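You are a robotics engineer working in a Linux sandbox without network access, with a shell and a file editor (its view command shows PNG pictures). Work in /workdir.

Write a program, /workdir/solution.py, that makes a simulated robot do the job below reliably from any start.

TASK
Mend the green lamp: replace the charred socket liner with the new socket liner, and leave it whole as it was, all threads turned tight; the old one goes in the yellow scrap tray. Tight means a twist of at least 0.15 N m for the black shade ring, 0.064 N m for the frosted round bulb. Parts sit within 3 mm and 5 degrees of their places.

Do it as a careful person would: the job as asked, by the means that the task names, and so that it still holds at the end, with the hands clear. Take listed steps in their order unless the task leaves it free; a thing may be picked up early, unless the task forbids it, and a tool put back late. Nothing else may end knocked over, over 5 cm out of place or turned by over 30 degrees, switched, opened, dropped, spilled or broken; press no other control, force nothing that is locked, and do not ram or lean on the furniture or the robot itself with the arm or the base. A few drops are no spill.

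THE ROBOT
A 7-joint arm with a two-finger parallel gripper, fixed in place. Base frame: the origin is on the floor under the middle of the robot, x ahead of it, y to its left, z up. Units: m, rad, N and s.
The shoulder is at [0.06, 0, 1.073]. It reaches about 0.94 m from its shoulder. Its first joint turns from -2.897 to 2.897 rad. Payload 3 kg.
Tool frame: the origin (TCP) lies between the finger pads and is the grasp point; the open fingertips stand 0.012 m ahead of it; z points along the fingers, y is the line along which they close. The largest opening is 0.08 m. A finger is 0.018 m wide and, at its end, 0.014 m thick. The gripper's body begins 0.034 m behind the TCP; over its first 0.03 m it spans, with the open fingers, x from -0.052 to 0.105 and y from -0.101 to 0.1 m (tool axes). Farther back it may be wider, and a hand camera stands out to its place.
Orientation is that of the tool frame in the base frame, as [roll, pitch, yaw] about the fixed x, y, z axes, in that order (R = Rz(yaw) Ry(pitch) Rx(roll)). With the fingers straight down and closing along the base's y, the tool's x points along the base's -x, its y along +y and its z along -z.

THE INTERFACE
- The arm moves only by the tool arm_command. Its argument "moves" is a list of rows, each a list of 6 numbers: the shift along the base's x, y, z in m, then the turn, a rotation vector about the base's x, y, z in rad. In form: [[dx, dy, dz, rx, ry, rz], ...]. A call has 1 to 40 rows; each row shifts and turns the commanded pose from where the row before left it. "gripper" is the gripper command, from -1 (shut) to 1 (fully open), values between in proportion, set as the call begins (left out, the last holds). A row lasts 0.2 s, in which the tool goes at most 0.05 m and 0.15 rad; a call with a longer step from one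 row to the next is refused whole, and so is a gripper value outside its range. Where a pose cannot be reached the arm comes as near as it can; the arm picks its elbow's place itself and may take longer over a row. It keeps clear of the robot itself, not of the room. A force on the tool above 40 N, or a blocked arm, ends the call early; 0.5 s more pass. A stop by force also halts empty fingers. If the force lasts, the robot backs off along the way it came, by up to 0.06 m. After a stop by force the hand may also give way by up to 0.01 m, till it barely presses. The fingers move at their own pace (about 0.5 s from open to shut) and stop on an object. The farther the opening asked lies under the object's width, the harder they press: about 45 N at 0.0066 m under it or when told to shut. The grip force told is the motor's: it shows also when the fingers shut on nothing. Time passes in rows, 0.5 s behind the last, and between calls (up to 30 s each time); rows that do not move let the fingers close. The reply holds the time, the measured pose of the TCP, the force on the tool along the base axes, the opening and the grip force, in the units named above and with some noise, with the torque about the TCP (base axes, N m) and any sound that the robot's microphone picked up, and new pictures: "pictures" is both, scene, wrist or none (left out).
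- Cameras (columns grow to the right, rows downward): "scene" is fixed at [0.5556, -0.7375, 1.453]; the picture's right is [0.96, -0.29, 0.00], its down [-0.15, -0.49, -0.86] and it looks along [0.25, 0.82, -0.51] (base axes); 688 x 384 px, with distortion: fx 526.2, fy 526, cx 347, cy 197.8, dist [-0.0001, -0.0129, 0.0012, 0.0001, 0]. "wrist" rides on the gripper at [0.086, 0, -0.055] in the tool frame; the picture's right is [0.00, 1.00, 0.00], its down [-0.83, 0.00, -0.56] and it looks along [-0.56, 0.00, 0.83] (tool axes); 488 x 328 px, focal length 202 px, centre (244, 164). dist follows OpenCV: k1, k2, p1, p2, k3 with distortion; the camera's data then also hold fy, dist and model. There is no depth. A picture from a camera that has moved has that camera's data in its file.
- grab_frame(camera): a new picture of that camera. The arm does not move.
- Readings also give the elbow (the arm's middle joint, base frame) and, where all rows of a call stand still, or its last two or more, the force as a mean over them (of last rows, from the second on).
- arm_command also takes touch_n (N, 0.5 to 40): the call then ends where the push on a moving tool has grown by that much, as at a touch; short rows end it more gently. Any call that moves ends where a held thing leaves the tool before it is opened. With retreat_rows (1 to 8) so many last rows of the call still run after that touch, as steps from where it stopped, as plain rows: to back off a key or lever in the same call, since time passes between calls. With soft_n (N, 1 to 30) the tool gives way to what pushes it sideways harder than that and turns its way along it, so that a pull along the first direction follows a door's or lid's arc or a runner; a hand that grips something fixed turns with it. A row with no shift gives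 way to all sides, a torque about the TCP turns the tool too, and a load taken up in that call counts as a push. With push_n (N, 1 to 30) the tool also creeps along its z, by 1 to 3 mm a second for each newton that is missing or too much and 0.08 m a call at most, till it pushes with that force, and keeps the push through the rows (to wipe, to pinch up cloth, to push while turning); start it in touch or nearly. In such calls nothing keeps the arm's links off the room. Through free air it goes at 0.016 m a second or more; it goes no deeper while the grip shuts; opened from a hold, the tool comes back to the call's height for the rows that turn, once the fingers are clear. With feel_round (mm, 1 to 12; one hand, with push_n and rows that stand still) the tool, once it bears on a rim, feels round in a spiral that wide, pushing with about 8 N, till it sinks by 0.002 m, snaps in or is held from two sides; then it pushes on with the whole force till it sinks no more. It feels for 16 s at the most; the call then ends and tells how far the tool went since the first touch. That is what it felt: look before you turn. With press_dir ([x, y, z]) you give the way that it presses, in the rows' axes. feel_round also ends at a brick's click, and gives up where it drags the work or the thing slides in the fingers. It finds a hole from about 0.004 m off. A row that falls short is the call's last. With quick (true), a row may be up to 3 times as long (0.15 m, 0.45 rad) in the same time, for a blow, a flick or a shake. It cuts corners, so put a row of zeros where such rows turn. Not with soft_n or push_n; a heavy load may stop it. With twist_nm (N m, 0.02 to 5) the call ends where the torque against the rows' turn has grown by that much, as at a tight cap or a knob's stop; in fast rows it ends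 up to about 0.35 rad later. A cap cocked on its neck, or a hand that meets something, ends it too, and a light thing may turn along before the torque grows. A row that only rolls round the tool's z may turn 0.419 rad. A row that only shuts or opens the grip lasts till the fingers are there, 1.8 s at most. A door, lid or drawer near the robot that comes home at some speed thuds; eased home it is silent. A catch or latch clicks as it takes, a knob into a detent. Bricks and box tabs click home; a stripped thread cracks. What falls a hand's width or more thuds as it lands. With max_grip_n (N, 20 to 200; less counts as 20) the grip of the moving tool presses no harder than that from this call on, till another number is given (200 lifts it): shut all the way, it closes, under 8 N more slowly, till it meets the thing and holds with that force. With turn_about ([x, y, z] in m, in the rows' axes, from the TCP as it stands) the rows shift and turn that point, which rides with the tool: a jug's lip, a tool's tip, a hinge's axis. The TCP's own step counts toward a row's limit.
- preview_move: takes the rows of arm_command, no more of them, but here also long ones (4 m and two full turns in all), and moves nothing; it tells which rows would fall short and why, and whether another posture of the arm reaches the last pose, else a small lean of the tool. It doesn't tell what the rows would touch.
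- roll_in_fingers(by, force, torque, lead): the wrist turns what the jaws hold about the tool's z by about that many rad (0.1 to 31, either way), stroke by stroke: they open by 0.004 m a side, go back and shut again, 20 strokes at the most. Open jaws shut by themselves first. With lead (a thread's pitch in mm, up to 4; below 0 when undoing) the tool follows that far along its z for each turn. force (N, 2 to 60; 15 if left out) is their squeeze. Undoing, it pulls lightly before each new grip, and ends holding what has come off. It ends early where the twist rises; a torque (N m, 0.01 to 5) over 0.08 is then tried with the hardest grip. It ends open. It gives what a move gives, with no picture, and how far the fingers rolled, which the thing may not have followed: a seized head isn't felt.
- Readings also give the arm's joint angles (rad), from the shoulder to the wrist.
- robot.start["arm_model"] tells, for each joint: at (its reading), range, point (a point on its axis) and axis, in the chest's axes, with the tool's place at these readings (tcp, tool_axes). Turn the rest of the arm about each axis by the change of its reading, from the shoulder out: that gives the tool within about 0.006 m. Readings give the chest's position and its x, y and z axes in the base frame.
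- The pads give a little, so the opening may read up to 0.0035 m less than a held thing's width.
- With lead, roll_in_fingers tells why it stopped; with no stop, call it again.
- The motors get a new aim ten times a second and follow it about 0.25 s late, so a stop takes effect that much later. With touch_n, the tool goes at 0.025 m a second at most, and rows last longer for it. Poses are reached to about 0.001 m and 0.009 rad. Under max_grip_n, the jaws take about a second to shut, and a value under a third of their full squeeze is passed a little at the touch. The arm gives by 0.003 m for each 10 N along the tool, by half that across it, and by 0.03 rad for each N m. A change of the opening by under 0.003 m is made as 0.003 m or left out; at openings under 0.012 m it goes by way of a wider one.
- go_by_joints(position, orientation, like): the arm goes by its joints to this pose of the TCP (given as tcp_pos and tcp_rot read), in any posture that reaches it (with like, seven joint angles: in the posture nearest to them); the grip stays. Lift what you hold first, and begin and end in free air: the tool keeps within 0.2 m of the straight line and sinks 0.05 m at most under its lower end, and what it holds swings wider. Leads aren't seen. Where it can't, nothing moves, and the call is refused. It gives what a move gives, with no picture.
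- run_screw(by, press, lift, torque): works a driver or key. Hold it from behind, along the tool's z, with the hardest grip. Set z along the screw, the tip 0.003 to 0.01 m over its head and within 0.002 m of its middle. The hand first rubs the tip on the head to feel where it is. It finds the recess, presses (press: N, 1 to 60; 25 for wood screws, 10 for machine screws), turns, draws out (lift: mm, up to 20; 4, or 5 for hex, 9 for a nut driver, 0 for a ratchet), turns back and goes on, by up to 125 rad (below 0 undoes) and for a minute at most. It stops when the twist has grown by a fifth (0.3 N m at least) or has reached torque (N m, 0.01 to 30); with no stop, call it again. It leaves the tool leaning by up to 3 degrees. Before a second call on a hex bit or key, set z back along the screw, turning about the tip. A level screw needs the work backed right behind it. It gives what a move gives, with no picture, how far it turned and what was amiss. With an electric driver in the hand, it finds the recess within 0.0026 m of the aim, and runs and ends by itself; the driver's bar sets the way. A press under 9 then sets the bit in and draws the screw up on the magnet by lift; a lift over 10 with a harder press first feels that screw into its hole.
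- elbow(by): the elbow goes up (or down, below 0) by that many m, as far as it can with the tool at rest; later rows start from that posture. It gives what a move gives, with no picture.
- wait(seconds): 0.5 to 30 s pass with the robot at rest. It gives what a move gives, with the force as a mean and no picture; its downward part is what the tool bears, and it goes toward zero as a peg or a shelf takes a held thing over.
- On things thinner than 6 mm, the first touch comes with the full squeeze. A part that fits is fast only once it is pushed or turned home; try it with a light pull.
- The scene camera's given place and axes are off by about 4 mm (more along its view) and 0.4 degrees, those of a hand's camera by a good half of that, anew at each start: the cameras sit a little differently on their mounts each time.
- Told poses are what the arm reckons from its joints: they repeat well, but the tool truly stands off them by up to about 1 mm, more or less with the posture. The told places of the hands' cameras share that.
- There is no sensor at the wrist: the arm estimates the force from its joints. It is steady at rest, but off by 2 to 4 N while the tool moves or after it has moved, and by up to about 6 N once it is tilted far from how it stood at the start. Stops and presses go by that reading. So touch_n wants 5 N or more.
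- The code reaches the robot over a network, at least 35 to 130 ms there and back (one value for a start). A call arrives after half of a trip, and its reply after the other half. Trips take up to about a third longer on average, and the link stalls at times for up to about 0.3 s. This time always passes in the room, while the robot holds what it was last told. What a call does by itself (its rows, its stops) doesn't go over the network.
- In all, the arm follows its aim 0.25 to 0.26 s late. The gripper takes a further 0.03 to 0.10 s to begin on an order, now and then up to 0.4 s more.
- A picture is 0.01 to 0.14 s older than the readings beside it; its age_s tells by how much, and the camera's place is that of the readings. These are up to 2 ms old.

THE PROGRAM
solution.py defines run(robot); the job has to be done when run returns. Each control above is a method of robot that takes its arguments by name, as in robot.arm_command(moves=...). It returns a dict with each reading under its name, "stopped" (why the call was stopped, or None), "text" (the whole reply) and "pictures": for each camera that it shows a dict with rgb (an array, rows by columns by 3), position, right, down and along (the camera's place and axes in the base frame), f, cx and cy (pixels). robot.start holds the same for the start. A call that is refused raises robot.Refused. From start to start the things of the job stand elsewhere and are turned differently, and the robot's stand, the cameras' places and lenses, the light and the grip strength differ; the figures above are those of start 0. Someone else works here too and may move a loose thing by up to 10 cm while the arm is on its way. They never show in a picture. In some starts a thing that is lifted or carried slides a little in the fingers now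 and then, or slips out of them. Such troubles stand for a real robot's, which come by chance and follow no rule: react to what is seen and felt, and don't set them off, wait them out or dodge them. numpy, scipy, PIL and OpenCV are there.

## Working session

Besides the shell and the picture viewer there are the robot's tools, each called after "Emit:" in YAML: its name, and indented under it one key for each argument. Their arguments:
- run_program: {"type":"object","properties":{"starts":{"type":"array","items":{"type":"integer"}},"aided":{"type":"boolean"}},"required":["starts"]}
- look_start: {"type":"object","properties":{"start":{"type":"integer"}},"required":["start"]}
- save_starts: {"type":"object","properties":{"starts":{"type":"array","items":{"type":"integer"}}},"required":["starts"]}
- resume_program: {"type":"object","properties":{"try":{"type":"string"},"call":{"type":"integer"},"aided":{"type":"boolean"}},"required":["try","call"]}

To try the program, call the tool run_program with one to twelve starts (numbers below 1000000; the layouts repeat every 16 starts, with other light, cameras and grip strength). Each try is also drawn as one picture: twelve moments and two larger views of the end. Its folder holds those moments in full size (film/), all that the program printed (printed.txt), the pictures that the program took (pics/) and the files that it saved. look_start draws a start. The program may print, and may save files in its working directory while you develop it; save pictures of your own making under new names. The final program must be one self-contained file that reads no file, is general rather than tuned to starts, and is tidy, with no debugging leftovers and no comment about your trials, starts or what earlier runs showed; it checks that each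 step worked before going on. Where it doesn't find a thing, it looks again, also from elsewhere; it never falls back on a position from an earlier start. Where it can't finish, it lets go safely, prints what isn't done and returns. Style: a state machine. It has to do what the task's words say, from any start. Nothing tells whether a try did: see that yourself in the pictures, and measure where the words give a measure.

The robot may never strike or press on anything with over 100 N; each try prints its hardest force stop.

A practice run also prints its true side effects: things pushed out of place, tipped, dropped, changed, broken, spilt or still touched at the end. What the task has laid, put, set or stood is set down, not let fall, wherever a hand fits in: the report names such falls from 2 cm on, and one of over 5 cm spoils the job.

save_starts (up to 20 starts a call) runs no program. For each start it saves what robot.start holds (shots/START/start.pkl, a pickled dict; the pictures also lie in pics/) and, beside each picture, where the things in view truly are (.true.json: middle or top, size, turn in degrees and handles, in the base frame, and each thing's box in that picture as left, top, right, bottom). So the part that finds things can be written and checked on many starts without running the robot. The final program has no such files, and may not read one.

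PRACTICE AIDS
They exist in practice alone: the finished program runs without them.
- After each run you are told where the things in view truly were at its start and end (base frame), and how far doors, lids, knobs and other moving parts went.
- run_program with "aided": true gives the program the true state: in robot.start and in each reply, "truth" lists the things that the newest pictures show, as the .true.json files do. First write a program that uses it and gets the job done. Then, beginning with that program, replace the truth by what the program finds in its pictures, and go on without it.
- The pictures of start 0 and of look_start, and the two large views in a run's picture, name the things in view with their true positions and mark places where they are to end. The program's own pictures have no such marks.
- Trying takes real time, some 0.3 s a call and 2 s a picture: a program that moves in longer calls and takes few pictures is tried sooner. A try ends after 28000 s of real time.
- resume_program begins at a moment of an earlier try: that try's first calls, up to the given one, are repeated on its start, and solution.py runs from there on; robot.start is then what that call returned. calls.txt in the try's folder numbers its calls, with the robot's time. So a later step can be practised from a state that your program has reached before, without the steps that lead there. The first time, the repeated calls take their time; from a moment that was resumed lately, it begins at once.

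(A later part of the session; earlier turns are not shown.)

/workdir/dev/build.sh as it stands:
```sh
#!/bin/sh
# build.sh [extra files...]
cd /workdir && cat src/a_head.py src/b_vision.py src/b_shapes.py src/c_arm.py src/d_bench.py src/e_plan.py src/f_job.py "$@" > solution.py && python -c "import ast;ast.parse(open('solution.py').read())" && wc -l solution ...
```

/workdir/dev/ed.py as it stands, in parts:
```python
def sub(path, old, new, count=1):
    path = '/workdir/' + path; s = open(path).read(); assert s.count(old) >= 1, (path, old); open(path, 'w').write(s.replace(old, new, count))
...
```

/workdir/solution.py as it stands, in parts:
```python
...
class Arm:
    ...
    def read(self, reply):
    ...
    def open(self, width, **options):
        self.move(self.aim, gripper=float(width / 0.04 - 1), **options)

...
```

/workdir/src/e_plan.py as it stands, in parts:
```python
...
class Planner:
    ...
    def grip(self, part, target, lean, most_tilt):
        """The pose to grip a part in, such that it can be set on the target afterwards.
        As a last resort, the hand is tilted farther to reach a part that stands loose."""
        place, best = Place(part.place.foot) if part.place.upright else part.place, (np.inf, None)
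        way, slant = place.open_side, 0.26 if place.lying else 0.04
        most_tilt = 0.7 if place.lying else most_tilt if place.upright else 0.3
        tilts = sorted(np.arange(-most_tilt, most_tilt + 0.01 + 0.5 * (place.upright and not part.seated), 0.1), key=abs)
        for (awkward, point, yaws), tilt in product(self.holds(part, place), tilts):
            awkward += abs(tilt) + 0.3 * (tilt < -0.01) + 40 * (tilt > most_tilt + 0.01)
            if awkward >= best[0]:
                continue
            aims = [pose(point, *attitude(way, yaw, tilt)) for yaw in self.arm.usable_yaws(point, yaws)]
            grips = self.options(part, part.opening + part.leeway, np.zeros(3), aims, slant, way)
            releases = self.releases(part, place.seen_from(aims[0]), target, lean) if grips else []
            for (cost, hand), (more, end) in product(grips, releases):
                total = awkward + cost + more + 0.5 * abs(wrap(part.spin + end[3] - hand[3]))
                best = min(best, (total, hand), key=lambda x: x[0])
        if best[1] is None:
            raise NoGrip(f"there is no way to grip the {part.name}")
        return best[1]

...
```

```bash
cd /workdir; cat src/f_job.py
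```

```text
# ---------------------------------------------------------------- the job

class State(Enum):
    SURVEY = "find the lamp and the things round it"
    DOME_OFF = "take the dome off"
    BULB_OUT = "unscrew the bulb"
    SHADE_OFF = "pull the shell off, with shade and ring"
    OLD_LINER_OUT = "put the charred liner in the scrap tray"
    NEW_LINER_IN = "fit the new liner"
    SHADE_ON = "put the shell back, with shade and ring"
    RING_TIGHT = "press the shell home and tighten the ring"
    BULB_IN = "screw the bulb in tight"
    DOME_ON = "put the dome back"
    CHECK = "check the lamp and the tray"


class Job:
    """The states' actions, and the motions that they share."""

    PERCH = 0.027
    THREAD_PITCH = 2.8
    RING_TORQUE, BULB_TORQUE = 0.22, 0.08

    def __init__(self, robot):
        self.robot, self.arm = robot, Arm(robot)
        self.start = self.arm.at.copy()
        self.mount = np.zeros(6)
        self.bench = self.planner = self.taken_from = None

    # ---- looking

    def look(self):
        arm, bench = self.arm, self.bench
        view = View(self.robot.grab_frame(camera="wrist")["pictures"]["wrist"], self.mount)
        if bench and bench.held:
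            if arm.width < bench.held.width / 2:
                raise Setback(f"the {bench.held.name} has slipped out of the fingers")
            bench.measure_grip(view, arm.at)
        for side in (1, -1):
            view.blank(view.clear, carried((FINGER_OUTLINE + [0, arm.width / 2, 0]) * [1, side, 1], arm.at))
        return view

    def lookout(self, board, along=0.0, back=0.19, turn=0.0):
        point = board.middle + along * board.axes[0] - back * board.axes[1] + 0.29 * UP
        return self.arm.within_reach(pose(point, board.yaw + turn))

    def search(self, thing, view):
        """Find a thing that is not where it was: in this picture, or else from all round the board."""
        bench = self.bench
        if thing.shape is LINER and bench.next_on_lamp(thing) and apart(thing.place.foot, bench.base.place.foot) < 0.03:
            if self.feel_for(thing):
                return
            view = self.look()
        thing.lost, thing.confirmed = True, False
        stands = [self.lookout(bench.board, along, back, turn) for along in (-0.18, 0.0, 0.18)
                  for back, turn in ((0.14, 0.0), (0.04, 1.5), (0.04, -1.5))]
        while not bench.find(thing, [view]):
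            if not stands:
                raise Setback(f"the {thing.name} is nowhere to be seen")
            stands.sort(key=lambda hand: apart(hand, self.arm.at) + 0.1 * abs(hand[3] - self.arm.at[3]))
            self.travel(stands.pop(0))
            view = self.look()

    def feel_for(self, liner):
        """A liner lost over the lamp shows badly there, so the fingers feel for it.
        One that is perched on the core is lifted off; one in its seat is left there."""
        arm, bench = self.arm, self.bench

        def felt_at(z):
            arm.open(0.05)
            arm.lower(z)
            return arm.shut(liner.force) > liner.width - 0.003

        liner.place, liner.seated, liner.lost = bench.seat(liner, self.PERCH), True, False
        hand = self.hover(lambda: self.planner.grip(liner, liner.place, 0.0, 0.1), bench.base)
        if felt_at(hand[2]):
            self.lift(liner, hand)
            return True
        liner.place, liner.seated = bench.seat(liner), felt_at(hand[2] - self.PERCH)
        self.withdraw(liner)
        return liner.seated

    def review(self, main):
        """Measure one thing anew, and make sure that the loose parts in sight have stayed where they were.
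        One that a search finds in its old place only shows badly from here; no more time is spent on it."""
        bench, view = self.bench, self.look()
        main = main and bench.stand_in(main)
        loose = [part for part in (bench.dome, bench.bulb, bench.shade, bench.new)
                 if not part.seated and part not in (main, bench.held)]
        gone = [thing for thing in [main] + loose if thing and not bench.follow(thing, view, thing is main)]
        for thing in gone:
            if not thing.confirmed:
                believed = thing.place.foot
                self.search(thing, view)
                thing.confirmed = np.linalg.norm(thing.place.foot - believed) < 0.008
        return view

    def doubt(self, thing):
        """A thing that gives trouble may not be where it was thought to be, so it is searched for anew."""
        if thing:
            self.bench.stand_in(thing).lost = True

    def find_lost(self):
        for thing in self.bench.things if self.bench else ():
            if thing.lost:
                self.search(thing, self.look())

    # ---- handling

    def travel(self, target, opening=None):
        options = {} if opening is None else {"gripper": opening / 0.04 - 1}
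        self.arm.go(*self.planner.way(target, max(opening or 0, self.arm.width)), step=0.028, **options)

    def hover(self, plan, thing, opening=None):
        """Go over the planned pose, look at the thing there and plan again, until plan and picture agree."""
        def planned():
            try:
                pose_there = plan()
            except Setback:
                self.doubt(thing)
                raise
            return pose_there, raised(pose_there, HOVER, thing.place.open_side if thing else UP)

        hand, over = planned()
        if thing:
            self.bench.stand_in(thing).confirmed = False
        for _ in range(4):
            self.travel(over, opening)
            view = self.review(thing)
            if thing is self.bench.bulb and thing.seated:
                self.bench.height_in_lamp(thing, view)
            hand, over = planned()
            change = np.abs(over - self.arm.aim)
            if change[:3].max() < 0.006 and change[3:].max() < 0.15:
                self.arm.go(over)
                return hand
        raise Setback("things keep moving")

    def reach_for(self, part, target, lean, most_tilt):
        """Bring the open fingers round a part; in an upright shade they feel for its floor."""
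        arm = self.arm
        hand = self.hover(lambda: self.planner.grip(part, target(), lean, most_tilt), part, part.opening + part.leeway)
        way = part.place.open_side
        if arm.lower(hand[2] - 0.012 * (part is self.bench.shade and part.place.upright), way):
            arm.go(at_height(hand, arm.at[2] + 0.001, way))
        if abs(arm.at[2] - hand[2]) > 0.005:
            self.doubt(part)
            raise Setback(f"the fingers do not get down round the {part.name} as they should")
        return hand

    def close_on(self, part):
        if not -0.004 < self.arm.shut(part.force) - part.width < 0.004 + part.leeway:
            part.seated, part.lost = False, True
            raise Setback(f"the fingers have not closed on the {part.name}")

    def take(self, part, target, lean=0.0):
        """Grip a part in a way that suits its target, free it from the lamp and lift it."""
        bench = self.bench
        if bench.held is part:
            return
        hand = self.reach_for(part, target, lean, part.tilt)
        if part is bench.bulb and part.seated:
            self.unscrew(part)
        else:
            self.close_on(part)
        if part is bench.shade and part.seated:
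            self.rock_loose()
        self.lift(part, hand)

    def lift(self, part, hand):
        """Raise a part that was gripped in that pose, and see how it sits in the fingers."""
        arm = self.arm
        self.taken_from = part.place
        self.bench.pick_up(part, part.place.seen_from(hand), arm.at)
        arm.go(raised(arm.aim, HOVER), step=0.015)
        self.review(None)

    def gives(self, pull, rock=0.0):
        """Whether the gripped part follows a short tug, without the lamp's weight on it. If not, the hand goes back."""
        arm = self.arm
        home, unloaded = at_height(arm.aim, arm.at[2]), arm.force[2]
        arm.move(raised(home, pull) + pose(np.zeros(3), 0.0, 0.0, rock))
        free = arm.at[2] - home[2] > 0.6 * pull and unloaded - arm.force[2] < 9
        arm.move(raised(home, pull * free), step=0.004)
        return free

    def unscrew(self, bulb):
        """A bulb at the very start of its thread would turn the lamp with it, so that one is lifted out."""
        if bulb.place.foot[2] > self.bench.seat(bulb, 0.004).foot[2]:
            self.close_on(bulb)
            if self.gives(0.004):
                return
        if not any("come off" in self.arm.roll(by=-20, force=bulb.force, lead=-self.THREAD_PITCH) for _ in range(2)):
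            raise Setback("the bulb has not come off its thread")

    def rock_loose(self):
        """The shell's push fit may hold more than the lamp weighs, so it is rocked as it is tugged."""
        tugs = [(0.003, 0.03), (0.0055, -0.05)] + 2 * [(0.007, 0.06), (0.007, -0.06)]
        if not any(self.gives(pull, rock) for pull, rock in tugs):
            raise Setback("the shell does not come loose")

    def set_down(self, part, target, onto, lean=0.0):
        """Lower the held part until its target bears it. If it stops on a rim, try again a little to each side."""
        arm = self.arm
        hand = self.hover(lambda: self.planner.release(part, target(), lean), onto)
        rest = hand[2] + part.shape.radius * abs(np.sin(2 * self.bench.grip.carried_by(hand).lean)) / 2
        asides = [raised(hand, 0.0013, heading(hand[3] + k * np.pi / 3)) for k in (0, 1, -1, 2, -2, 3)]
        borne, tolerance = arm.lower(rest - 0.012), 0.0055 + part.leeway / 3
        while borne and arm.at[2] > rest + tolerance and asides:
            z = arm.at[2] + 0.004
            arm.go(at_height(arm.aim, z), at_height(asides.pop(0), z))
            borne = arm.lower(rest - 0.012)
        if not borne or abs(arm.at[2] - rest) > tolerance:
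            self.doubt(onto)
            raise Setback(f"the {part.name} does not come to rest where it should")
        self.bench.release(arm.at)

    def withdraw(self, part):
        self.arm.open(self.arm.width + 0.007 if part.leeway else part.opening)
        self.arm.go(raised(self.arm.aim, HOVER), step=0.02)

    def carry(self, part, target, onto=None, lean=0.0):
        """Move a part to its target, let go and see where it stands."""
        self.take(part, target, lean)
        self.set_down(part, target, onto, lean)
        self.withdraw(part)
        return self.review(part)

    def put_on_lamp(self, part, offset, height):
        """Fit a part, unless it is in place; it must sit within that offset from the axis and height over its seat."""
        bench = self.bench

        def in_place():
            miss = part.place.foot - bench.seat(part).foot
            return bench.held is not part and apart(miss, UP) < offset and abs(miss[2]) < height

        if not in_place():
            self.carry(part, lambda: bench.seat(part), bench.base)
        if not in_place():
            raise Setback(f"the {part.name} does not sit right on the lamp")
        part.seated = True
        part.place = bench.seat(part)

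    # ---- states

    def survey(self):
        """Find the dome, calibrate the wrist camera on it, then find the rest."""
        arm = self.arm
        self.bench = None
        overview, dome = self.find_dome()
        over, bearing = dome.along(DOME.height + 0.045), arm.bearing(dome.foot)
        arm.go(arm.within_reach(at_height(pose(over, bearing), arm.aim[2])), gripper=1.0)
        views = []
        for turn, tilt in ((-1.5, 0.0), (3.0, 0.0), (1.5, 0.0), (0.0, 0.0), (0.0, 0.5)):
            arm.go(arm.within_reach(pose(over, bearing + turn, tilt)))
            views.append(self.look())
        self.mount, dome = calibrate(views, dome)
        overview.remount(self.mount)
        views.append(overview)
        self.bench = Bench(dome, views)
        self.planner = Planner(arm, self.bench)
        for thing in self.bench.things:
            if thing.lost:
                self.bench.find(thing, views)

    def find_dome(self):
        """Go to where the scene camera shows the board, or else look round for it, and find the dome on it."""
        arm = self.arm
        level = arm.shoulder[2] - 0.3
        board = board_in(View(self.robot.grab_frame(camera="scene")["pictures"]["scene"]), level)
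        stands = [self.lookout(board)] if board else []
        stands += [at_height(pose(arm.shoulder + 0.45 * heading(angle), angle), self.start[2])
                   for angle in (0.0, 0.7, 1.4, 0.0, -0.7, -1.4)]
        arm.go(at_height(arm.aim, self.start[2]))
        for stand in stands:
            arm.go(stand)
            board = board_in(self.look(), level)
            for along in (0.0, -0.12, 0.12) if board else ():
                arm.go(self.lookout(board, along))
                view = self.look()
                dome = dome_in(view)
                if dome:
                    return view, dome
        raise Setback("the lamp is nowhere to be seen")

    def dome_off(self):
        self.carry(self.bench.dome, lambda: self.planner.parking(self.bench.dome))

    def bulb_out(self):
        bench = self.bench
        self.carry(bench.bulb, lambda: Place(bench.block.place.foot * FLAT + bench.level * UP), bench.block, 0.04)
        if apart(bench.bulb.place.foot, bench.block.place.foot) > 0.007:
            raise Setback("the bulb does not stand in its block")

    def shade_off(self):
        self.carry(self.bench.shade, lambda: self.planner.parking(self.bench.shade))

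    def old_liner_out(self):
        """A liner that has fallen is set down properly. If the parked parts hem it in, the last check returns to it."""
        bench = self.bench
        try:
            self.carry(bench.old, lambda: Place(bench.tray.place.along(TRAY_FLOOR)), bench.tray, 0.5)
        except NoGrip:
            if not bench.old.seated and not bench.dome.seated:
                return
            raise
        if not bench.scrapped():
            raise Setback("the charred liner is not in the tray")

    def new_liner_in(self):
        self.put_on_lamp(self.bench.new, 0.004, 0.004)

    def shade_on(self):
        self.put_on_lamp(self.bench.shade, 0.004, 0.004)

    def ring_tight(self):
        """A shell that is not home would turn with the ring, so the ring's torque proves both."""
        arm, shade = self.arm, self.bench.shade
        hand = self.reach_for(shade, lambda: shade.place, 0.0, 0.0)
        self.close_on(shade)
        arm.press(30)
        arm.open(shade.opening)
        arm.go(at_height(hand, arm.at[2] + 0.005))
        if "twist" not in arm.roll(by=0.8, force=25, torque=self.RING_TORQUE):
            raise Setback("the ring does not get tight")
        self.withdraw(shade)
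        self.review(shade)

    def bulb_in(self):
        arm, bench, bulb = self.arm, self.bench, self.bench.bulb

        def thread_start():
            return bench.seat(bulb, 0.007)

        if bulb.seated:
            self.reach_for(bulb, lambda: bulb.place, 0.0, 0.0)
        else:
            self.take(bulb, thread_start)
            self.set_down(bulb, thread_start, bench.base)
            bulb.seated = True
        if np.abs(arm.aim[4:]).max() > 0.02:
            arm.open(bulb.width + 0.005)
            arm.go(pose(thread_start().along(bulb.grip), arm.aim[3]))
        if not any("twist" in arm.roll(by=20, force=15, torque=self.BULB_TORQUE, lead=self.THREAD_PITCH)
                   for _ in range(2)):
            raise Setback("the bulb does not get tight")
        arm.go(pose(bench.base.place.foot * FLAT + arm.at[2] * UP, arm.bearing(arm.at) + 0.8))
        self.close_on(bulb)
        if not arm.turn_to_stop(0.5):
            raise Setback("the bulb is not at the end of its thread")
        self.withdraw(bulb)
        over = bench.height_in_lamp(bulb, self.review(bulb))
        if over is None or over > 0.003:
            print("The bulb has jammed before it was home; it has to come out again.")
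            return [State.BULB_OUT, State.BULB_IN]

    def dome_on(self):
        self.put_on_lamp(self.bench.dome, 0.002, 0.003)

    def check(self):
        """A last look, from well clear of everything. Returns the states that have to be gone through again."""
        bench = self.bench
        self.travel(self.lookout(bench.board, 0.1 * bench.tray_side() @ bench.board.axes[0], 0.14))
        view = self.look()
        bench.dome.seated = False
        self.search(bench.dome, view)
        for thing in (bench.tray, bench.old):
            if not bench.follow(thing, view):
                self.search(thing, view)
        undone = [State.OLD_LINER_OUT] * (not bench.scrapped()) + [State.DOME_ON] * (not bench.dome.seated)
        return undone and undone + [State.CHECK]

    # ---- troubles

    def recover(self):
        """Note what has been lost, let go of what is not free, and lift the hand."""
        arm, bench = self.arm, self.bench
        arm.read(self.robot.wait(seconds=1.0))
        arm.aim = arm.at.copy()
        if bench is None:
            return
        if bench.held and arm.width < bench.held.width / 2:
            bench.held.lost = True
            bench.release(arm.at)
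        if not bench.held:
            arm.open(min(arm.width + 0.012, 0.08))
        if arm.at[2] < bench.level + 0.24:
            arm.move(arm.within_reach(raised(arm.aim, HOVER)), step=0.015)

    def give_up(self):
        """Set what is still held back where it came from, and draw the hand away."""
        arm, part = self.arm, self.bench and self.bench.held
        if part:
            try:
                self.set_down(part, lambda: self.taken_from, None, 0.5)
            except Setback:
                arm.lower(self.bench.level)
            self.withdraw(part)
        arm.move(arm.within_reach(at_height(arm.aim, self.start[2])), step=0.02)


def run(robot):
    job = Job(robot)
    actions = {State.SURVEY: job.survey, State.DOME_OFF: job.dome_off, State.BULB_OUT: job.bulb_out,
               State.SHADE_OFF: job.shade_off, State.OLD_LINER_OUT: job.old_liner_out,
               State.NEW_LINER_IN: job.new_liner_in, State.SHADE_ON: job.shade_on, State.RING_TIGHT: job.ring_tight,
               State.BULB_IN: job.bulb_in, State.DOME_ON: job.dome_on, State.CHECK: job.check}
    pending, tries = list(State), Counter()
    while pending and tries[pending[0]] < 8:
        state = pending[0]
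        tries[state] += 1
        try:
            job.find_lost()
            pending[:1] = actions[state]() or []
        except (Setback, robot.Refused) as trouble:
            print(f"Trying to {state.value}: {trouble}")
            with suppress(Setback, robot.Refused):
                job.recover()
    if not pending:
        print("The lamp is mended, and the charred liner is in the scrap tray.")
        return
    with suppress(Setback, robot.Refused):
        job.give_up()
    print("Not done: " + "; ".join(state.value for state in pending))
```

```bash
cd /workdir; cat dev/ed.py; cat dev/hook.py; cat dev/fault.py; cat dev/faults.json; python -m pyflakes --version 2>/dev/null; ls runs | tail -20
```

```text
def sub(path, old, new, count=1):
    path = '/workdir/' + path; s = open(path).read(); assert s.count(old) >= 1, (path, old); open(path, 'w').write(s.replace(old, new, count))
def between(path, a, b, new):
    path = '/workdir/' + path; s = open(path).read(); i = s.index(a); j = s.index(b, i); open(path, 'w').write(s[:i] + new + s[j:])
H, V, S, A, B, P, J = ('src/%s.py' % n for n in ('a_head', 'b_vision', 'b_shapes', 'c_arm', 'd_bench', 'e_plan', 'f_job'))


# ---- dev hook
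import pickle, traceback, time as _time
_run = run
_KEYS = dict(base='base', dome='dome', bulb='bulb', shade='shell', old='charred', new='new')
_U = np.array([1, -1, 0]) / 2 ** .5; _V = np.array([1, 1, 0]) / 2 ** .5
def run(robot):
    log = open('log.txt', 'w'); T = {}; S = dict(n=0, state='', job=None, t=0.0, pic=None, now=[], worst={})
    def say(*a): print('%5.0f' % S['t'], *a, file=log, flush=True)
    S['say'] = say; globals()['_S'] = S
    def take(r):
        S['now'] = []
        for t in r.get('truth') or []:
            if 'centre' in t and 'size' in t: T[t['name']] = t; S['now'].append(t['name'])
    class Proxy:
        start = robot.start; Refused = robot.Refused
        def __getattr__(s, name):
            f = getattr(robot, name)
            def call(**k):
                if 'before_call' in globals(): before_call(S, robot, name, k)
                r = f(**k); S['t'] = r.get('time', S['t']); S['calls'] = S.get('calls', 0) + 1
                if name == 'grab_frame': take(r); S['pic'] = r['pictures'].get('wrist')
                elif r.get('stopped') or 'heard' in r['text'] or name != 'arm_command' or (len(k['moves']) == 3 and not any(k['moves'][1])):
                    say('      #%d' % S['calls'], name[:4], r['tcp_pos'], r['tcp_rot'][2], 'w', r['gripper_width'], 'F', r['ft_force'], 'Mz', r['moment'][2], (r['stopped'] or '')[:64], *[l for l in r['text'].split('\n') if l.startswith(('heard', 'fingers'))])
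                return r
            return call
    def wrap_method(cls, name, after):
        f = getattr(cls, name)
        def g(s, *a, **k):
            r = f(s, *a, **k); after(s, r, *a, **k); return r
        setattr(cls, name, g)
    def true_foot(key):
        for n, t in T.items():
            if key in n and n in S['now']: return np.array([t['centre'][0], t['centre'][1], t['foot_top_z'][0]]), t['tilt']
        return None, None
    def looked(job, view):
        S['n'] += 1; S['job'] = job; b = job.bench
        bel = {t.name: (t.place.foot, t.place.axis, t.seated, t.lost) for t in b.things if t.place} if b else {}
        pickle.dump(dict(pic=S['pic'], truth=dict(T), now=S['now'], at=job.arm.at, w=job.arm.width, tag=S['state'], mount=job.mount, beliefs=bel, held=b and b.held and b.held.name), open('%02d_%s.pkl' % (S['n'], S['state']), 'wb'))
        say('  look %02d #%d' % (S['n'], S['calls']), np.round(job.arm.at, 3).tolist(), 'w', job.arm.width, *(['grip', np.round(b.grip.foot * 1000, 1), np.round(b.grip.axis, 3)] if b and b.held else []))
    def reviewed(job, view, main):
        out = []
        for a, k in _KEYS.items():
            th = getattr(job.bench, a); p, tilt = true_foot(k)
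            if p is not None and th.place and (th is main or th is job.bench.held or a == 'base'): out.append('%s %s%s' % (a, np.round((th.place.foot - p) * 1000, 1).tolist(), ' tilt %d' % tilt if tilt else ''))
        say('    review', main and main.name, '| err', *out)
    wrap_method(Job, 'look', looked); wrap_method(Job, 'review', reviewed)
    _match = Bench.match
    def match(s, thing, view, guess, *a, **k):
        p, sup = _match(s, thing, view, guess, *a, **k)
        if sup < 0.65 or np.linalg.norm(p.foot - guess.foot) > 0.0025: say('      match', thing.name, '%.2f' % sup, np.round((p.foot - guess.foot) * 1000, 1), 'lean %.3f' % p.lean)
        return p, sup
    Bench.match = match
    _search = Job.search
    def search(s, thing, view):
        old = thing.place and thing.place.foot.round(3); say('  SEARCH', thing.name, old); _search(s, thing, view)
        say('  found', thing.place.foot.round(3)); print('t=%.0f %s searched %s: %s -> %s lean %.2f' % (S['t'], S['state'], thing.name, old, thing.place.foot.round(3), thing.place.lean))
    Job.search = search
    for st in State:
        def make(st, f):
            def g(job):
                S['state'] = st.name.lower(); say(st.name, '#%d' % S.get('calls', 0))
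                try: r = f(job)
                except Setback as e: say('  SETBACK', e); print('t=%.0f' % S['t'], end=' '); raise
                if st is State.SURVEY:
                    L = job.bench.base.place.foot; say('  mount', np.round(job.mount * 1000, 1), 'lamp', L.round(4), *['| %s %s' % (t.name, np.round([(t.place.foot - L) @ _U, (t.place.foot - L) @ _V, t.place.foot[2]], 3)) for t in job.bench.things[5:] if t.place])
                return r
            setattr(Job, st.name.lower(), g)
        make(st, getattr(Job, st.name.lower()))
    try: _run(Proxy())
    except Exception: print(traceback.format_exc()); say(traceback.format_exc())
    print('t=%.0f calls %d pics %d' % (S['t'], S.get('calls', 0), S['n']))

# ---- dev faults: emulated slips and moved things
import json
_F = json.load(open('/workdir/dev/faults.json')); _done = Counter()
def _truth(robot, key):
    r = robot.grab_frame(camera='wrist'); r2 = robot.grab_frame(camera='scene')
    ts = [t for t in (r.get('truth') or []) + (r2.get('truth') or []) if key in t['name'] and 'size' in t and 'centre' in t]
    return (np.array(ts[0]['centre']), ts[0]['tilt']) if ts else (None, None)
_pick = Bench.pick_up; _skip = []
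def _pick_up(bench, part, grip, hand):
    _pick(bench, part, grip, hand)
    job, state = _S['job'], _S['state']; a = job.arm
    todo = _F.get('drops', {}).get(state, [])
    import inspect
    if _done[state] >= len(todo) or any(f.function == 'feel_for' for f in inspect.stack(0)): return
    kind, *arg = todo[_done[state]]; _done[state] += 1
    key = {v: k for k, v in dict(dome='dome', bulb='bulb', shell='shade', charred='charred liner', new='new liner').items()}[part.name]
    rng = np.random.default_rng(int(abs(job.start[0]) * 1e5) + len(state) + _done[state]); h = a.aim.copy(); w = a.width; L = bench.base.place.foot
    P0, _ = _truth(job.robot, key); op = (w + 0.008) / 0.04 - 1
    if kind == 'drop':
        dz = rng.uniform(*arg); off = rng.normal(0, 0.0005, 2)
        a.move(raised(h, dz / 2), raised(h, dz) + np.r_[off, 0, 0, 0, 0], step=0.015, rest=0)
        a.move(raised(h, dz + 0.02), step=0.015, gripper=op); a.move(raised(a.aim, 0.01), rest=8)
    elif kind == 'perch':
        a.go(raised(h, 0.055), step=0.015); g = job.planner.release(part, bench.seat(part), 0.0); job.travel(raised(g, 0.055))
        top = bench.seat(part, 0.034).foot; g2 = g.copy(); g2[4] += 0.27; g2[:3] = top - frame(g2) @ bench.grip.foot
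        a.go(raised(g2, 0.01)); a.lower(g2[2] - 0.011); a.move(a.aim, gripper=op); a.move(raised(a.aim, 0.04), rest=4)
    elif kind == 'topple':
        a.go(raised(h, 0.055), step=0.015); Q = L + arg[0] * _U + arg[1] * _V if arg else h[:3] * FLAT + L[2] * UP
        yaw = a.bearing(Q) + rng.uniform(-1, 1); job.travel(pose(Q + 0.15 * UP, yaw)); a.go(pose(Q + (0.095 if key != 'bulb' else 0.085) * UP, yaw, 0.9 if key != 'bulb' else 0.8))
        a.move(a.aim, gripper=op); a.move(pose(Q + 0.15 * UP, yaw), rest=12)
    P, tilt = _truth(job.robot, key); d = None if P is None else P - P0
    msg = 'FAULT %s %s moved %s tilt %s' % (state, kind, d if d is None else np.round(d * 1000), tilt); print(msg); _S['say'](msg, '#%d' % _S['calls'])
    a.shut(part.force)
    raise Setback('emulated slip')
Bench.pick_up = _pick_up
_hover = Job.hover
def _hover2(job, plan, thing, opening=None):
    state = _S['state']; tag = '%s:%s' % (state, thing and thing.name)
    if tag in _F.get('moved', []) and not _done[tag]:
        _done[tag] += 1; rng = np.random.default_rng(int(abs(job.start[0]) * 1e5) + len(tag))
        d = heading(rng.uniform(0, 6.3)) * rng.uniform(0.02, 0.1); job.bench.settle(thing, Place((job.bench.base if thing.seated else thing).place.foot + d))
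        print('MOVED', tag, d.round(3)); _S['say']('MOVED', tag, d.round(3))
    return _hover(job, plan, thing, opening)
Job.hover = _hover2
{"drops": {"old_liner_out": [["drop", 0.03, 0.05]], "new_liner_in": [["drop", 0.03, 0.05]], "bulb_in": [["drop", 0.03, 0.05]], "dome_off": [["drop", 0.03, 0.05]]},
 "moved": ["dome_off:dome", "old_liner_out:scrap tray", "shade_on:lamp", "shade_off:shade", "dome_on:lamp"]}
103_start80
104_start80
105_start80
106_start80
107_start80
108_start80
109_start80
110_start80
111_start77
111_start79
111_start80
111_start84
112_start77
112_start79
112_start80
112_start84
113_start75
113_start79
113_start82
113_start83
```

```bash
cd /workdir/dev; cat > e46.py <<'EOF'
from ed import *
sub(P, """        tilts = sorted(np.arange(-most_tilt, most_tilt + 0.01 + 0.5 * (place.upright and not part.seated), 0.1), key=abs)
""", """        last_resort = 0.5 * (place.upright and not part.seated)
        tilts = sorted(np.arange(-most_tilt, most_tilt + last_resort + 0.01, 0.1), key=abs)
""")
EOF
python e46.py; cd ..; sh dev/build.sh; awk 'length > 120 {print FILENAME": "FNR": "length}' solution.py
python - <<'EOF'
import ast,re
s=open('/workdir/solution.py').read()
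t=ast.parse(s)
names=set()
for n in ast.walk(t):
    if isinstance(n,(ast.FunctionDef,ast.ClassDef)): names.add(n.name)
    elif isinstance(n,ast.Name) and isinstance(n.ctx,ast.Store): names.add(n.id)
    elif isinstance(n,ast.Attribute) and isinstance(n.ctx,ast.Store): names.add(n.attr)
    elif isinstance(n,ast.arg): names.add(n.arg)
    elif isinstance(n,ast.alias): names.add(n.asname or n.name)
for n in sorted(names):
    if len(re.findall(r'\b'+re.escape(n)+r'\b',s))<2: print('once',n)
EOF
sh dev/build.sh dev/hook.py dev/fault.py
```

```text
1374 solution.py
once run
1492 solution.py
```

Emit:
run_program:
  starts: [79,75,82,83]
  aided: true

```text
start 79: the program ran to its end; ended at 946 s after 496 calls; force stops 0; side effects: none; picture: runs/114_start79/film.png
truly, at the start (base frame, m): new socket liner middle [0.506, 0.619, 0.768], turned -64.0 degrees; green enamel shade middle [0.636, 0.509, 0.831], turned -45.0 degrees; opal lamp dome middle [0.636, 0.509, 0.886], turned -45.0 degrees; yellow scrap tray top [0.783, 0.348, 0.755], turned 45.0 degrees
truly, at the end (base frame, m): green enamel shade middle [0.636, 0.51, 0.831], turned -60.0 degrees; opal lamp dome middle [0.639, 0.517, 0.888], turned -30.0 degrees; brass socket shell middle [0.636, 0.51, 0.825], turned -60.0 degrees; black shade ring middle [0.636, 0.51, 0.827], turned -68.0 degrees; frosted round bulb middle [0.636, 0.51, 0.861], turned 86.0 degrees; charred socket liner middle [0.784, 0.348, 0.772], turned -45.0 degrees; yellow scrap tray top [0.784, 0.348, 0.755], turned 45.0 degrees; green lamp base middle [0.636, 0.51, 0.795], turned -46.0 degrees; lamp repair board middle [0.682, 0.569, 0.754], turned -45.0 degrees; brown lamp plug middle [0.781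, 0.495, 0.758], turned 45.0 degrees
MOVED dome_off:dome [0.019 0.013 0.   ]
t=32 dome_off searched dome: [0.655 0.522 0.837] -> [0.636 0.508 0.837] lean 0.00
FAULT dome_off drop moved [0. 1. 0.] tilt 0
t=48 Trying to take the dome off: emulated slip
t=52 dome_off searched dome: [0.635 0.509 0.9  ] -> [0.636 0.509 0.838] lean 0.00
MOVED shade_off:shade [-0.07  -0.059  0.   ]
t=187 shade_off searched shade: [0.566 0.45  0.804] -> [0.637 0.509 0.804] lean 0.00
t=223 shade_off searched dome: [0.611 0.678 0.75 ] -> [0.612 0.678 0.749] lean 0.00
FAULT old_liner_out drop moved [ 1.  0. -1.] tilt 0
t=246 Trying to put the charred liner in the scrap tray: emulated slip
t=268 old_liner_out searched charred liner: [0.636 0.508 0.876] -> [0.636 0.508 0.804] lean 0.00
MOVED old_liner_out:scrap tray [ 0.049 -0.029  0.   ]
t=290 old_liner_out searched scrap tray: [0.832 0.317 0.75 ] -> [0.783 0.348 0.75 ] lean 0.00
FAULT new_liner_in drop moved [ 0.  0. -1.] tilt 0
t=325 Trying to fit the new liner: emulated slip
t=329 new_liner_in searched new liner: [0.505 0.619 0.813] -> [0.505 0.618 0.752] lean 0.00
MOVED shade_on:lamp [0.019 0.013 0.   ]
t=398 Trying to put the shell back, with shade and ring: the shade does not come to rest where it should
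t=401 shade_on searched lamp: [0.655 0.522 0.75 ] -> [0.635 0.509 0.75 ] lean 0.00
FAULT bulb_in drop moved [2. 0. 0.] tilt 0
t=482 Trying to screw the bulb in tight: emulated slip
t=486 bulb_in searched bulb: [0.697 0.411 0.81 ] -> [0.699 0.411 0.75 ] lean 0.00
t=603 dome_on searched dome: [0.612 0.678 0.749] -> [0.562 0.636 0.749] lean 0.00
MOVED dome_on:lamp [0.002 0.05  0.   ]
t=652 Trying to put the dome back: the dome does not come to rest where it should
t=665 dome_on searched shade: [0.638 0.559 0.804] -> [0.635 0.508 0.804] lean 0.00
t=717 Trying to put the dome back: the dome is nowhere to be seen
Trying to put the dome back: the dome is nowhere to be seen
Trying to put the dome back: the dome is nowhere to be seen
Trying to put the dome back: the dome is nowhere to be seen
Trying to put the dome back: the dome is nowhere to be seen
Trying to put the dome back: the dome is nowhere to be seen
Trying to put the dome back: the dome is nowhere to be seen
Not done: put the dome back; check the lamp and the tray
t=946 calls 496 pics 132

start 75: the program ran to its end; ended at 738 s after 453 calls; force stops 0; side effects: none; picture: runs/114_start75/film.png
truly, at the start (base frame, m): new socket liner middle [0.564, 0.558, 0.768], turned 57.0 degrees; green enamel shade middle [0.707, 0.438, 0.831], turned -45.0 degrees; opal lamp dome middle [0.707, 0.438, 0.886], turned -45.0 degrees; yellow scrap tray top [0.854, 0.277, 0.755], turned 45.0 degrees
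truly, at the end (base frame, m): green enamel shade middle [0.708, 0.439, 0.831], turned -47.0 degrees; opal lamp dome middle [0.683, 0.612, 0.798], turned -45.0 degrees; brass socket shell middle [0.708, 0.439, 0.825], turned -47.0 degrees; black shade ring middle [0.708, 0.439, 0.827], turned -54.0 degrees; frosted round bulb middle [0.768, 0.33, 0.797], turned -86.0 degrees; charred socket liner middle [0.855, 0.279, 0.772], turned -47.0 degrees; yellow scrap tray top [0.854, 0.277, 0.755], turned 45.0 degrees; green lamp base middle [0.708, 0.439, 0.795], turned -45.0 degrees; yellow scrap tray middle [0.854, 0.277, 0.762], turned -45.0 degrees; brown lamp plug middle [0.852, 0.424, 0.758], turned 45.0 degrees; brown lamp cord middle [0.897, 0.407, 0.754]; lamp repair board middle [0.753, 0.498, 0.754], turned -45.0 degrees
d slip
t=53 dome_off searched dome: [0.707 0.439 0.905] -> [0.707 0.438 0.837] lean 0.00
MOVED shade_off:shade [ 0.021 -0.091  0.   ]
t=191 shade_off searched shade: [0.728 0.348 0.804] -> [0.707 0.438 0.804] lean 0.00
FAULT old_liner_out drop moved [ 0.  0. -1.] tilt 0
t=248 Trying to put the charred liner in the scrap tray: emulated slip
t=271 old_liner_out searched charred liner: [0.706 0.438 0.866] -> [0.707 0.439 0.804] lean 0.00
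MOVED old_liner_out:scrap tray [ 0.068 -0.038  0.   ]
t=283 Trying to put the charred liner in the scrap tray: there is no way to set the charred liner down
t=287 old_liner_out searched scrap tray: [0.922 0.238 0.75 ] -> [0.855 0.276 0.75 ] lean 0.00
FAULT new_liner_in drop moved [ 0. -1. -1.] tilt 0
t=319 Trying to fit the new liner: emulated slip
t=323 new_liner_in searched new liner: [0.564 0.559 0.81 ] -> [0.563 0.559 0.752] lean 0.00
MOVED shade_on:lamp [0.061 0.008 0.   ]
t=358 Trying to put the shell back, with shade and ring: there is no way to set the shade down
t=369 shade_on searched lamp: [0.768 0.447 0.75 ] -> [0.707 0.439 0.75 ] lean 0.00
FAULT bulb_in drop moved [3. 3. 0.] tilt 7
t=441 Trying to screw the bulb in tight: emulated slip
t=445 bulb_in searched bulb: [0.769 0.34  0.823] -> [0.773 0.344 0.751] lean 0.00
t=492 Trying to screw the bulb in tight: the bulb does not come to rest where it should
t=495 bulb_in searched shade: [0.707 0.439 0.804] -> [0.707 0.439 0.804] lean 0.00
t=527 Trying to screw the bulb in tight: the bulb does not come to rest where it should
t=530 bulb_in searched shade: [0.707 0.439 0.804] -> [0.708 0.439 0.804] lean 0.00
t=561 Trying to screw the bulb in tight: the bulb does not come to rest where it should
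t=564 bulb_in searched shade: [0.708 0.439 0.804] -> [0.708 0.439 0.804] lean 0.00
t=596 Trying to screw the bulb in tight: the bulb does not come to rest where it should
t=599 bulb_in searched shade: [0.708 0.439 0.804] -> [0.708 0.439 0.804] lean 0.00
t=630 Trying to screw the bulb in tight: the bulb does not come to rest where it should
t=634 bulb_in searched shade: [0.708 0.439 0.804] -> [0.708 0.439 0.804] lean 0.00
t=665 Trying to screw the bulb in tight: the bulb does not come to rest where it should
t=668 bulb_in searched shade: [0.708 0.439 0.804] -> [0.708 0.439 0.804] lean 0.00
t=699 Trying to screw the bulb in tight: the bulb does not come to rest where it should
Not done: screw the bulb in tight; put the dome back; check the lamp and the tray
t=738 calls 453 pics 65

start 82: the program ran to its end; ended at 657 s after 338 calls; force stops 0; side effects: none; picture: runs/114_start82/film.png
truly, at the start (base frame, m): new socket liner middle [0.566, 0.47, 0.768], turned -62.0 degrees; green enamel shade middle [0.636, 0.368, 0.831], turned -45.0 degrees; opal lamp dome middle [0.636, 0.368, 0.886], turned -45.0 degrees; yellow scrap tray top [0.783, 0.206, 0.755], turned 45.0 degrees
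truly, at the end (base frame, m): green enamel shade middle [0.636, 0.368, 0.831], turned -42.0 degrees; opal lamp dome middle [0.637, 0.368, 0.886], turned -44.0 degrees; charred socket liner middle [0.783, 0.207, 0.772], turned -42.0 degrees; yellow scrap tray top [0.784, 0.207, 0.755], turned 45.0 degrees; green lamp base middle [0.636, 0.368, 0.795], turned -45.0 degrees; yellow scrap tray middle [0.784, 0.207, 0.762], turned -45.0 degrees; brown lamp plug middle [0.781, 0.353, 0.758], turned 45.0 degrees; lamp repair board middle [0.682, 0.428, 0.754], turned -45.0 degrees; brown lamp cord middle [0.826, 0.336, 0.754]
MOVED dome_off:dome [-0.016 -0.064  0.   ]
t=27 dome_off searched dome: [0.621 0.304 0.837] -> [0.636 0.368 0.837] lean 0.00
FAULT dome_off drop moved [ 0. -1.  0.] tilt 0
t=42 Trying to take the dome off: emulated slip
t=45 dome_off searched dome: [0.637 0.369 0.912] -> [0.637 0.368 0.838] lean 0.00
MOVED shade_off:shade [0.003 0.071 0.   ]
t=186 shade_off searched shade: [0.639 0.439 0.804] -> [0.636 0.368 0.804] lean 0.00
FAULT old_liner_out drop moved [0. 1. 0.] tilt 0
t=240 Trying to put the charred liner in the scrap tray: emulated slip
t=262 old_liner_out searched charred liner: [0.637 0.368 0.875] -> [0.636 0.368 0.804] lean 0.00
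MOVED old_liner_out:scrap tray [0.033 0.028 0.   ]
FAULT new_liner_in drop moved [ 1.  0. -2.] tilt 0
t=306 Trying to fit the new liner: emulated slip
t=311 new_liner_in searched new liner: [0.565 0.471 0.824] -> [0.566 0.472 0.751] lean 0.00
MOVED shade_on:lamp [-0.016 -0.064  0.   ]
t=377 Trying to put the shell back, with shade and ring: the shade does not come to rest where it should
t=391 shade_on searched lamp: [0.62  0.304 0.75 ] -> [0.638 0.368 0.75 ] lean 0.00
FAULT bulb_in drop moved [-1.  1.  0.] tilt 1
t=469 Trying to screw the bulb in tight: emulated slip
t=474 bulb_in searched bulb: [0.699 0.27  0.826] -> [0.699 0.27  0.751] lean 0.00
MOVED dome_on:lamp [-0.026 -0.019  0.   ]
t=626 Trying to put the dome back: the dome does not come to rest where it should
t=640 dome_on searched shade: [0.611 0.349 0.804] -> [0.637 0.368 0.804] lean 0.00
t=657 check searched dome: [0.637 0.368 0.837] -> [0.637 0.368 0.837] lean 0.00
The lamp is mended, and the charred liner is in the scrap tray.
t=657 calls 338 pics 63

start 83: the program ran to its end; ended at 948 s after 477 calls; force stops 1, the hardest at 40 N; side effects: lp dome broken; picture: runs/114_start83/film.png
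truly, at the start (base frame, m): new socket liner middle [0.507, 0.429, 0.768], turned -43.0 degrees; green enamel shade middle [0.53, 0.332, 0.831], turned -45.0 degrees; opal lamp dome middle [0.53, 0.332, 0.886], turned -45.0 degrees; yellow scrap tray top [0.677, 0.171, 0.755], turned 45.0 degrees
truly, at the end (base frame, m): green enamel shade middle [0.531, 0.333, 0.831], turned -53.0 degrees; opal lamp dome middle [-5.583, 5.798, -60.047], turned 42.0 degrees; brass socket shell middle [0.531, 0.333, 0.825], turned -53.0 degrees; black shade ring middle [0.531, 0.333, 0.827], turned -56.0 degrees; frosted round bulb middle [0.531, 0.333, 0.861], turned -45.0 degrees; charred socket liner middle [0.678, 0.17, 0.772], turned -48.0 degrees; yellow scrap tray top [0.678, 0.171, 0.755], turned 45.0 degrees; yellow scrap tray middle [0.678, 0.171, 0.762], turned -45.0 degrees; brown lamp plug middle [0.675, 0.318, 0.758], turned 45.0 degrees; brown lamp cord middle [0.72, 0.301, 0.754]; green lamp base middle [0.531, 0.333, 0.795], turned -45.0 degrees; lamp repair board middle [0.576, 0.392, 0.754], turned -45.0 degrees
MOVED dome_off:dome [ 0.058 -0.018  0.   ]
t=30 dome_off searched dome: [0.59  0.315 0.839] -> [0.531 0.332 0.839] lean 0.00
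t=39 dome_off searched new liner: [0.508 0.429 0.752] -> [0.508 0.431 0.751] lean 0.00
FAULT dome_off drop moved [ 0. -1.  0.] tilt 0
t=54 Trying to take the dome off: emulated slip
t=59 dome_off searched dome: [0.532 0.332 0.904] -> [0.531 0.333 0.839] lean 0.00
MOVED shade_off:shade [0.054 0.076 0.   ]
t=190 shade_off searched shade: [0.586 0.409 0.806] -> [0.532 0.333 0.806] lean 0.00
t=199 shade_off searched bulb: [0.594 0.234 0.751] -> [0.595 0.234 0.752] lean 0.00
FAULT old_liner_out drop moved [ 1. -1. -1.] tilt 0
t=253 Trying to put the charred liner in the scrap tray: emulated slip
t=276 old_liner_out searched charred liner: [0.531 0.333 0.868] -> [0.531 0.333 0.806] lean 0.00
MOVED old_liner_out:scrap tray [-0.001  0.032  0.   ]
FAULT new_liner_in drop moved [ 0.  0. -1.] tilt 0
t=323 Trying to fit the new liner: emulated slip
t=328 new_liner_in searched new liner: [0.507 0.429 0.831] -> [0.507 0.429 0.753] lean 0.00
MOVED shade_on:lamp [ 0.058 -0.018  0.   ]
t=396 Trying to put the shell back, with shade and ring: the shade does not come to rest where it should
t=400 shade_on searched lamp: [0.59  0.315 0.752] -> [0.531 0.333 0.752] lean 0.00
FAULT bulb_in drop moved [1. 1. 0.] tilt 0
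t=481 Trying to screw the bulb in tight: emulated slip
t=486 bulb_in searched bulb: [0.594 0.233 0.821] -> [0.595 0.234 0.752] lean 0.00
MOVED dome_on:lamp [-0.005 -0.09   0.   ]
t=668 Trying to put the dome back: the dome is nowhere to be seen
Trying to put the dome back: the dome is nowhere to be seen
Trying to put the dome back: the dome is nowhere to be seen
Trying to put the dome back: the dome is nowhere to be seen
Trying to put the dome back: the dome is nowhere to be seen
Trying to put the dome back: the dome is nowhere to be seen
Trying to put the dome back: the dome is nowhere to be seen
Trying to put the dome back: the dome is nowhere to be seen
Not done: put the dome back; check the lamp and the tray
t=948 calls 477 pics 138
```

```bash
cd /workdir/runs; grep -n "DOME_ON" 114_start83/log.txt | head -3; awk '/DOME_ON/{f=1} f' 114_start83/log.txt | head -60 | cut -c1-230
```

```text
224:  601 DOME_ON #291
  601 DOME_ON #291
  604   look 56 #293 [0.501, 0.556, 0.894, 1.182, -0.003, 0.004] w 0.0496
  604     review dome | err base [0.3, -0.3, 0.5] dome [1.6, 0.5, 1.0]
  612   look 57 #298 [0.501, 0.557, 0.894, 1.182, -0.003, 0.004] w 0.0227 grip [ 0.4 -0.3 87. ] [ 0.009  0.004 -1.   ]
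  612     review None | err base [0.3, -0.3, 0.5] dome [1.0, 0.1, 1.0]
  612 MOVED dome_on:lamp [-0.005 -0.09   0.   ]
  617   look 58 #300 [0.525, 0.243, 0.981, 1.182, -0.005, 0.0] w 0.0225 grip [ 0.3 -0.3 87.4] [ 0.008  0.001 -1.   ]
  617     review lamp | err base [-4.9, -90.1, 0.5] dome [0.4, 0.1, 0.3]
  622       #302 arm_ [0.526, 0.2435, 0.9316] -1.96 w 0.0225 F [2.1, 2.0, -2.7] Mz 0.13 stopped in row 13: the force on the tool changed by as much as w
  623       #303 arm_ [0.5257, 0.2433, 0.9304] -1.96 w 0.0225 F [1.4, 1.2, -3.1] Mz -0.02 stopped in row 3: the force on the tool changed by as much as wa
  624       #304 arm_ [0.5255, 0.2435, 0.9281] -1.96 w 0.0225 F [1.5, 1.0, -1.6] Mz 0.03 stopped in row 3: the force on the tool changed by as much as wa
  626       #305 arm_ [0.5259, 0.2434, 0.9271] -1.958 w 0.0225 F [1.0, 0.5, -2.6] Mz -0.03 stopped in row 2: the force on the tool changed by as much as wa
  627       #306 arm_ [0.5252, 0.2434, 0.9266] -1.967 w 0.0225 F [1.6, 1.2, -2.0] Mz 0.01 stopped in row 2: the force on the tool changed by as much as wa
  628       #307 arm_ [0.5253, 0.2434, 0.9267] -1.967 w 0.0504 F [1.6, 1.5, -0.8] Mz -0.01  heard: crash
  629   look 59 #309 [0.525, 0.243, 0.982, 1.175, 0.002, -0.002] w 0.0504
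  629       match dome 0.33 [-10.3  12.1  -5.1] lean 0.008
  629   SEARCH dome [0.526 0.243 0.839]
  629       match dome 0.31 [  1.5   3.6 -16.1] lean 0.004
  634   look 60 #311 [0.479, 0.294, 1.042, 0.784, -0.003, 0.0] w 0.0504
  634       match dome 0.20 [  2.9   1.  -12.5] lean 0.001
  638   look 61 #313 [0.352, 0.422, 1.042, 0.784, -0.003, 0.0] w 0.0504
  638       match dome 0.29 [ -0.6   3.4 -10.5] lean 0.002
  643   look 62 #315 [0.422, 0.493, 1.042, -0.718, 0.002, -0.004] w 0.0504
  643       match dome 0.29 [ 0.7 -0.7  2.5] lean 0.001
  647   look 63 #317 [0.55, 0.365, 1.042, -0.716, 0.002, -0.002] w 0.0504
  647       match dome 0.19 [-0.2  1.3  9.5] lean 0.001
  651   look 64 #319 [0.677, 0.238, 1.042, -0.716, 0.002, -0.002] w 0.0504
  651       match dome 0.11 [0.4 0.8 6.4] lean 0.000
  656   look 65 #321 [0.606, 0.167, 1.042, 0.783, 0.001, 0.002] w 0.0504
  656       match dome 0.26 [ 0.9 -0.4 -1.9] lean 0.004
  660   look 66 #323 [0.677, 0.237, 1.042, 2.282, -0.004, 0.002] w 0.0504
  660       match dome 0.22 [ 0.4 -2.8 10.5] lean 0.003
  665   look 67 #325 [0.549, 0.365, 1.043, 2.28, -0.004, 0.002] w 0.0504
  665       match dome 0.18 [-1.9 -0.5 -5.6] lean 0.003
  668   look 68 #327 [0.422, 0.493, 1.042, 2.287, -0.001, -0.001] w 0.0504
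  668       match dome 0.00 [0. 0. 0.] lean 0.000
  668   SETBACK the dome is nowhere to be seen
  671       #328 wait [0.4226, 0.4926, 1.0423] -0.855 w 0.0504 F [4.1, 0.5, -0.9] Mz 0.05 
  672   look 69 #330 [0.423, 0.493, 1.042, 2.287, -0.001, -0.001] w 0.0626
  672   SEARCH dome [0.526 0.243 0.839]
  672       match dome 0.00 [0. 0. 0.] lean 0.000
  675   look 70 #332 [0.422, 0.493, 1.041, 2.287, -0.001, -0.001] w 0.0626
  675       match dome 0.00 [0. 0. 0.] lean 0.000
  679   look 71 #334 [0.55, 0.365, 1.041, 2.287, -0.001, -0.001] w 0.0626
  679       match dome 0.15 [-1.  -1.3 -1.4] lean 0.002
  683   look 72 #336 [0.678, 0.237, 1.041, 2.287, -0.003, -0.001] w 0.0626
  683       match dome 0.26 [-5.4  1.4  6. ] lean 0.001
  688   look 73 #338 [0.606, 0.167, 1.041, 0.784, 0.002, -0.004] w 0.0626
  688       match dome 0.24 [ 1.  -0.7 -0.9] lean 0.004
  691   look 74 #340 [0.48, 0.294, 1.041, 0.784, 0.002, -0.004] w 0.0626
  691       match dome 0.24 [  0.3   1.2 -10. ] lean 0.004
  696   look 75 #342 [0.352, 0.422, 1.041, 0.784, 0.002, -0.002] w 0.0626
  696       match dome 0.37 [ 5.3 -0.6 -9.7] lean 0.000
  701   look 76 #344 [0.423, 0.492, 1.041, -0.718, -0.0, -0.002] w 0.0626
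  701       match dome 0.28 [ 1.7 -0.6 10.3] lean 0.000
  705   look 77 #346 [0.55, 0.365, 1.041, -0.716, -0.0, -0.002] w 0.0626
  705       match dome 0.22 [ 0.3 -0.5  2.7] lean 0.003
  709   look 78 #348 [0.677, 0.238, 1.041, -0.716, -0.0, -0.002] w 0.0626
  709       match dome 0.16 [ 0.7 -0.7 11.9] lean 0.000
  712       #349 wait [0.6772, 0.2378, 1.0413] 2.426 w 0.0626 F [2.6, 0.7, -1.1] Mz -0.04 
```

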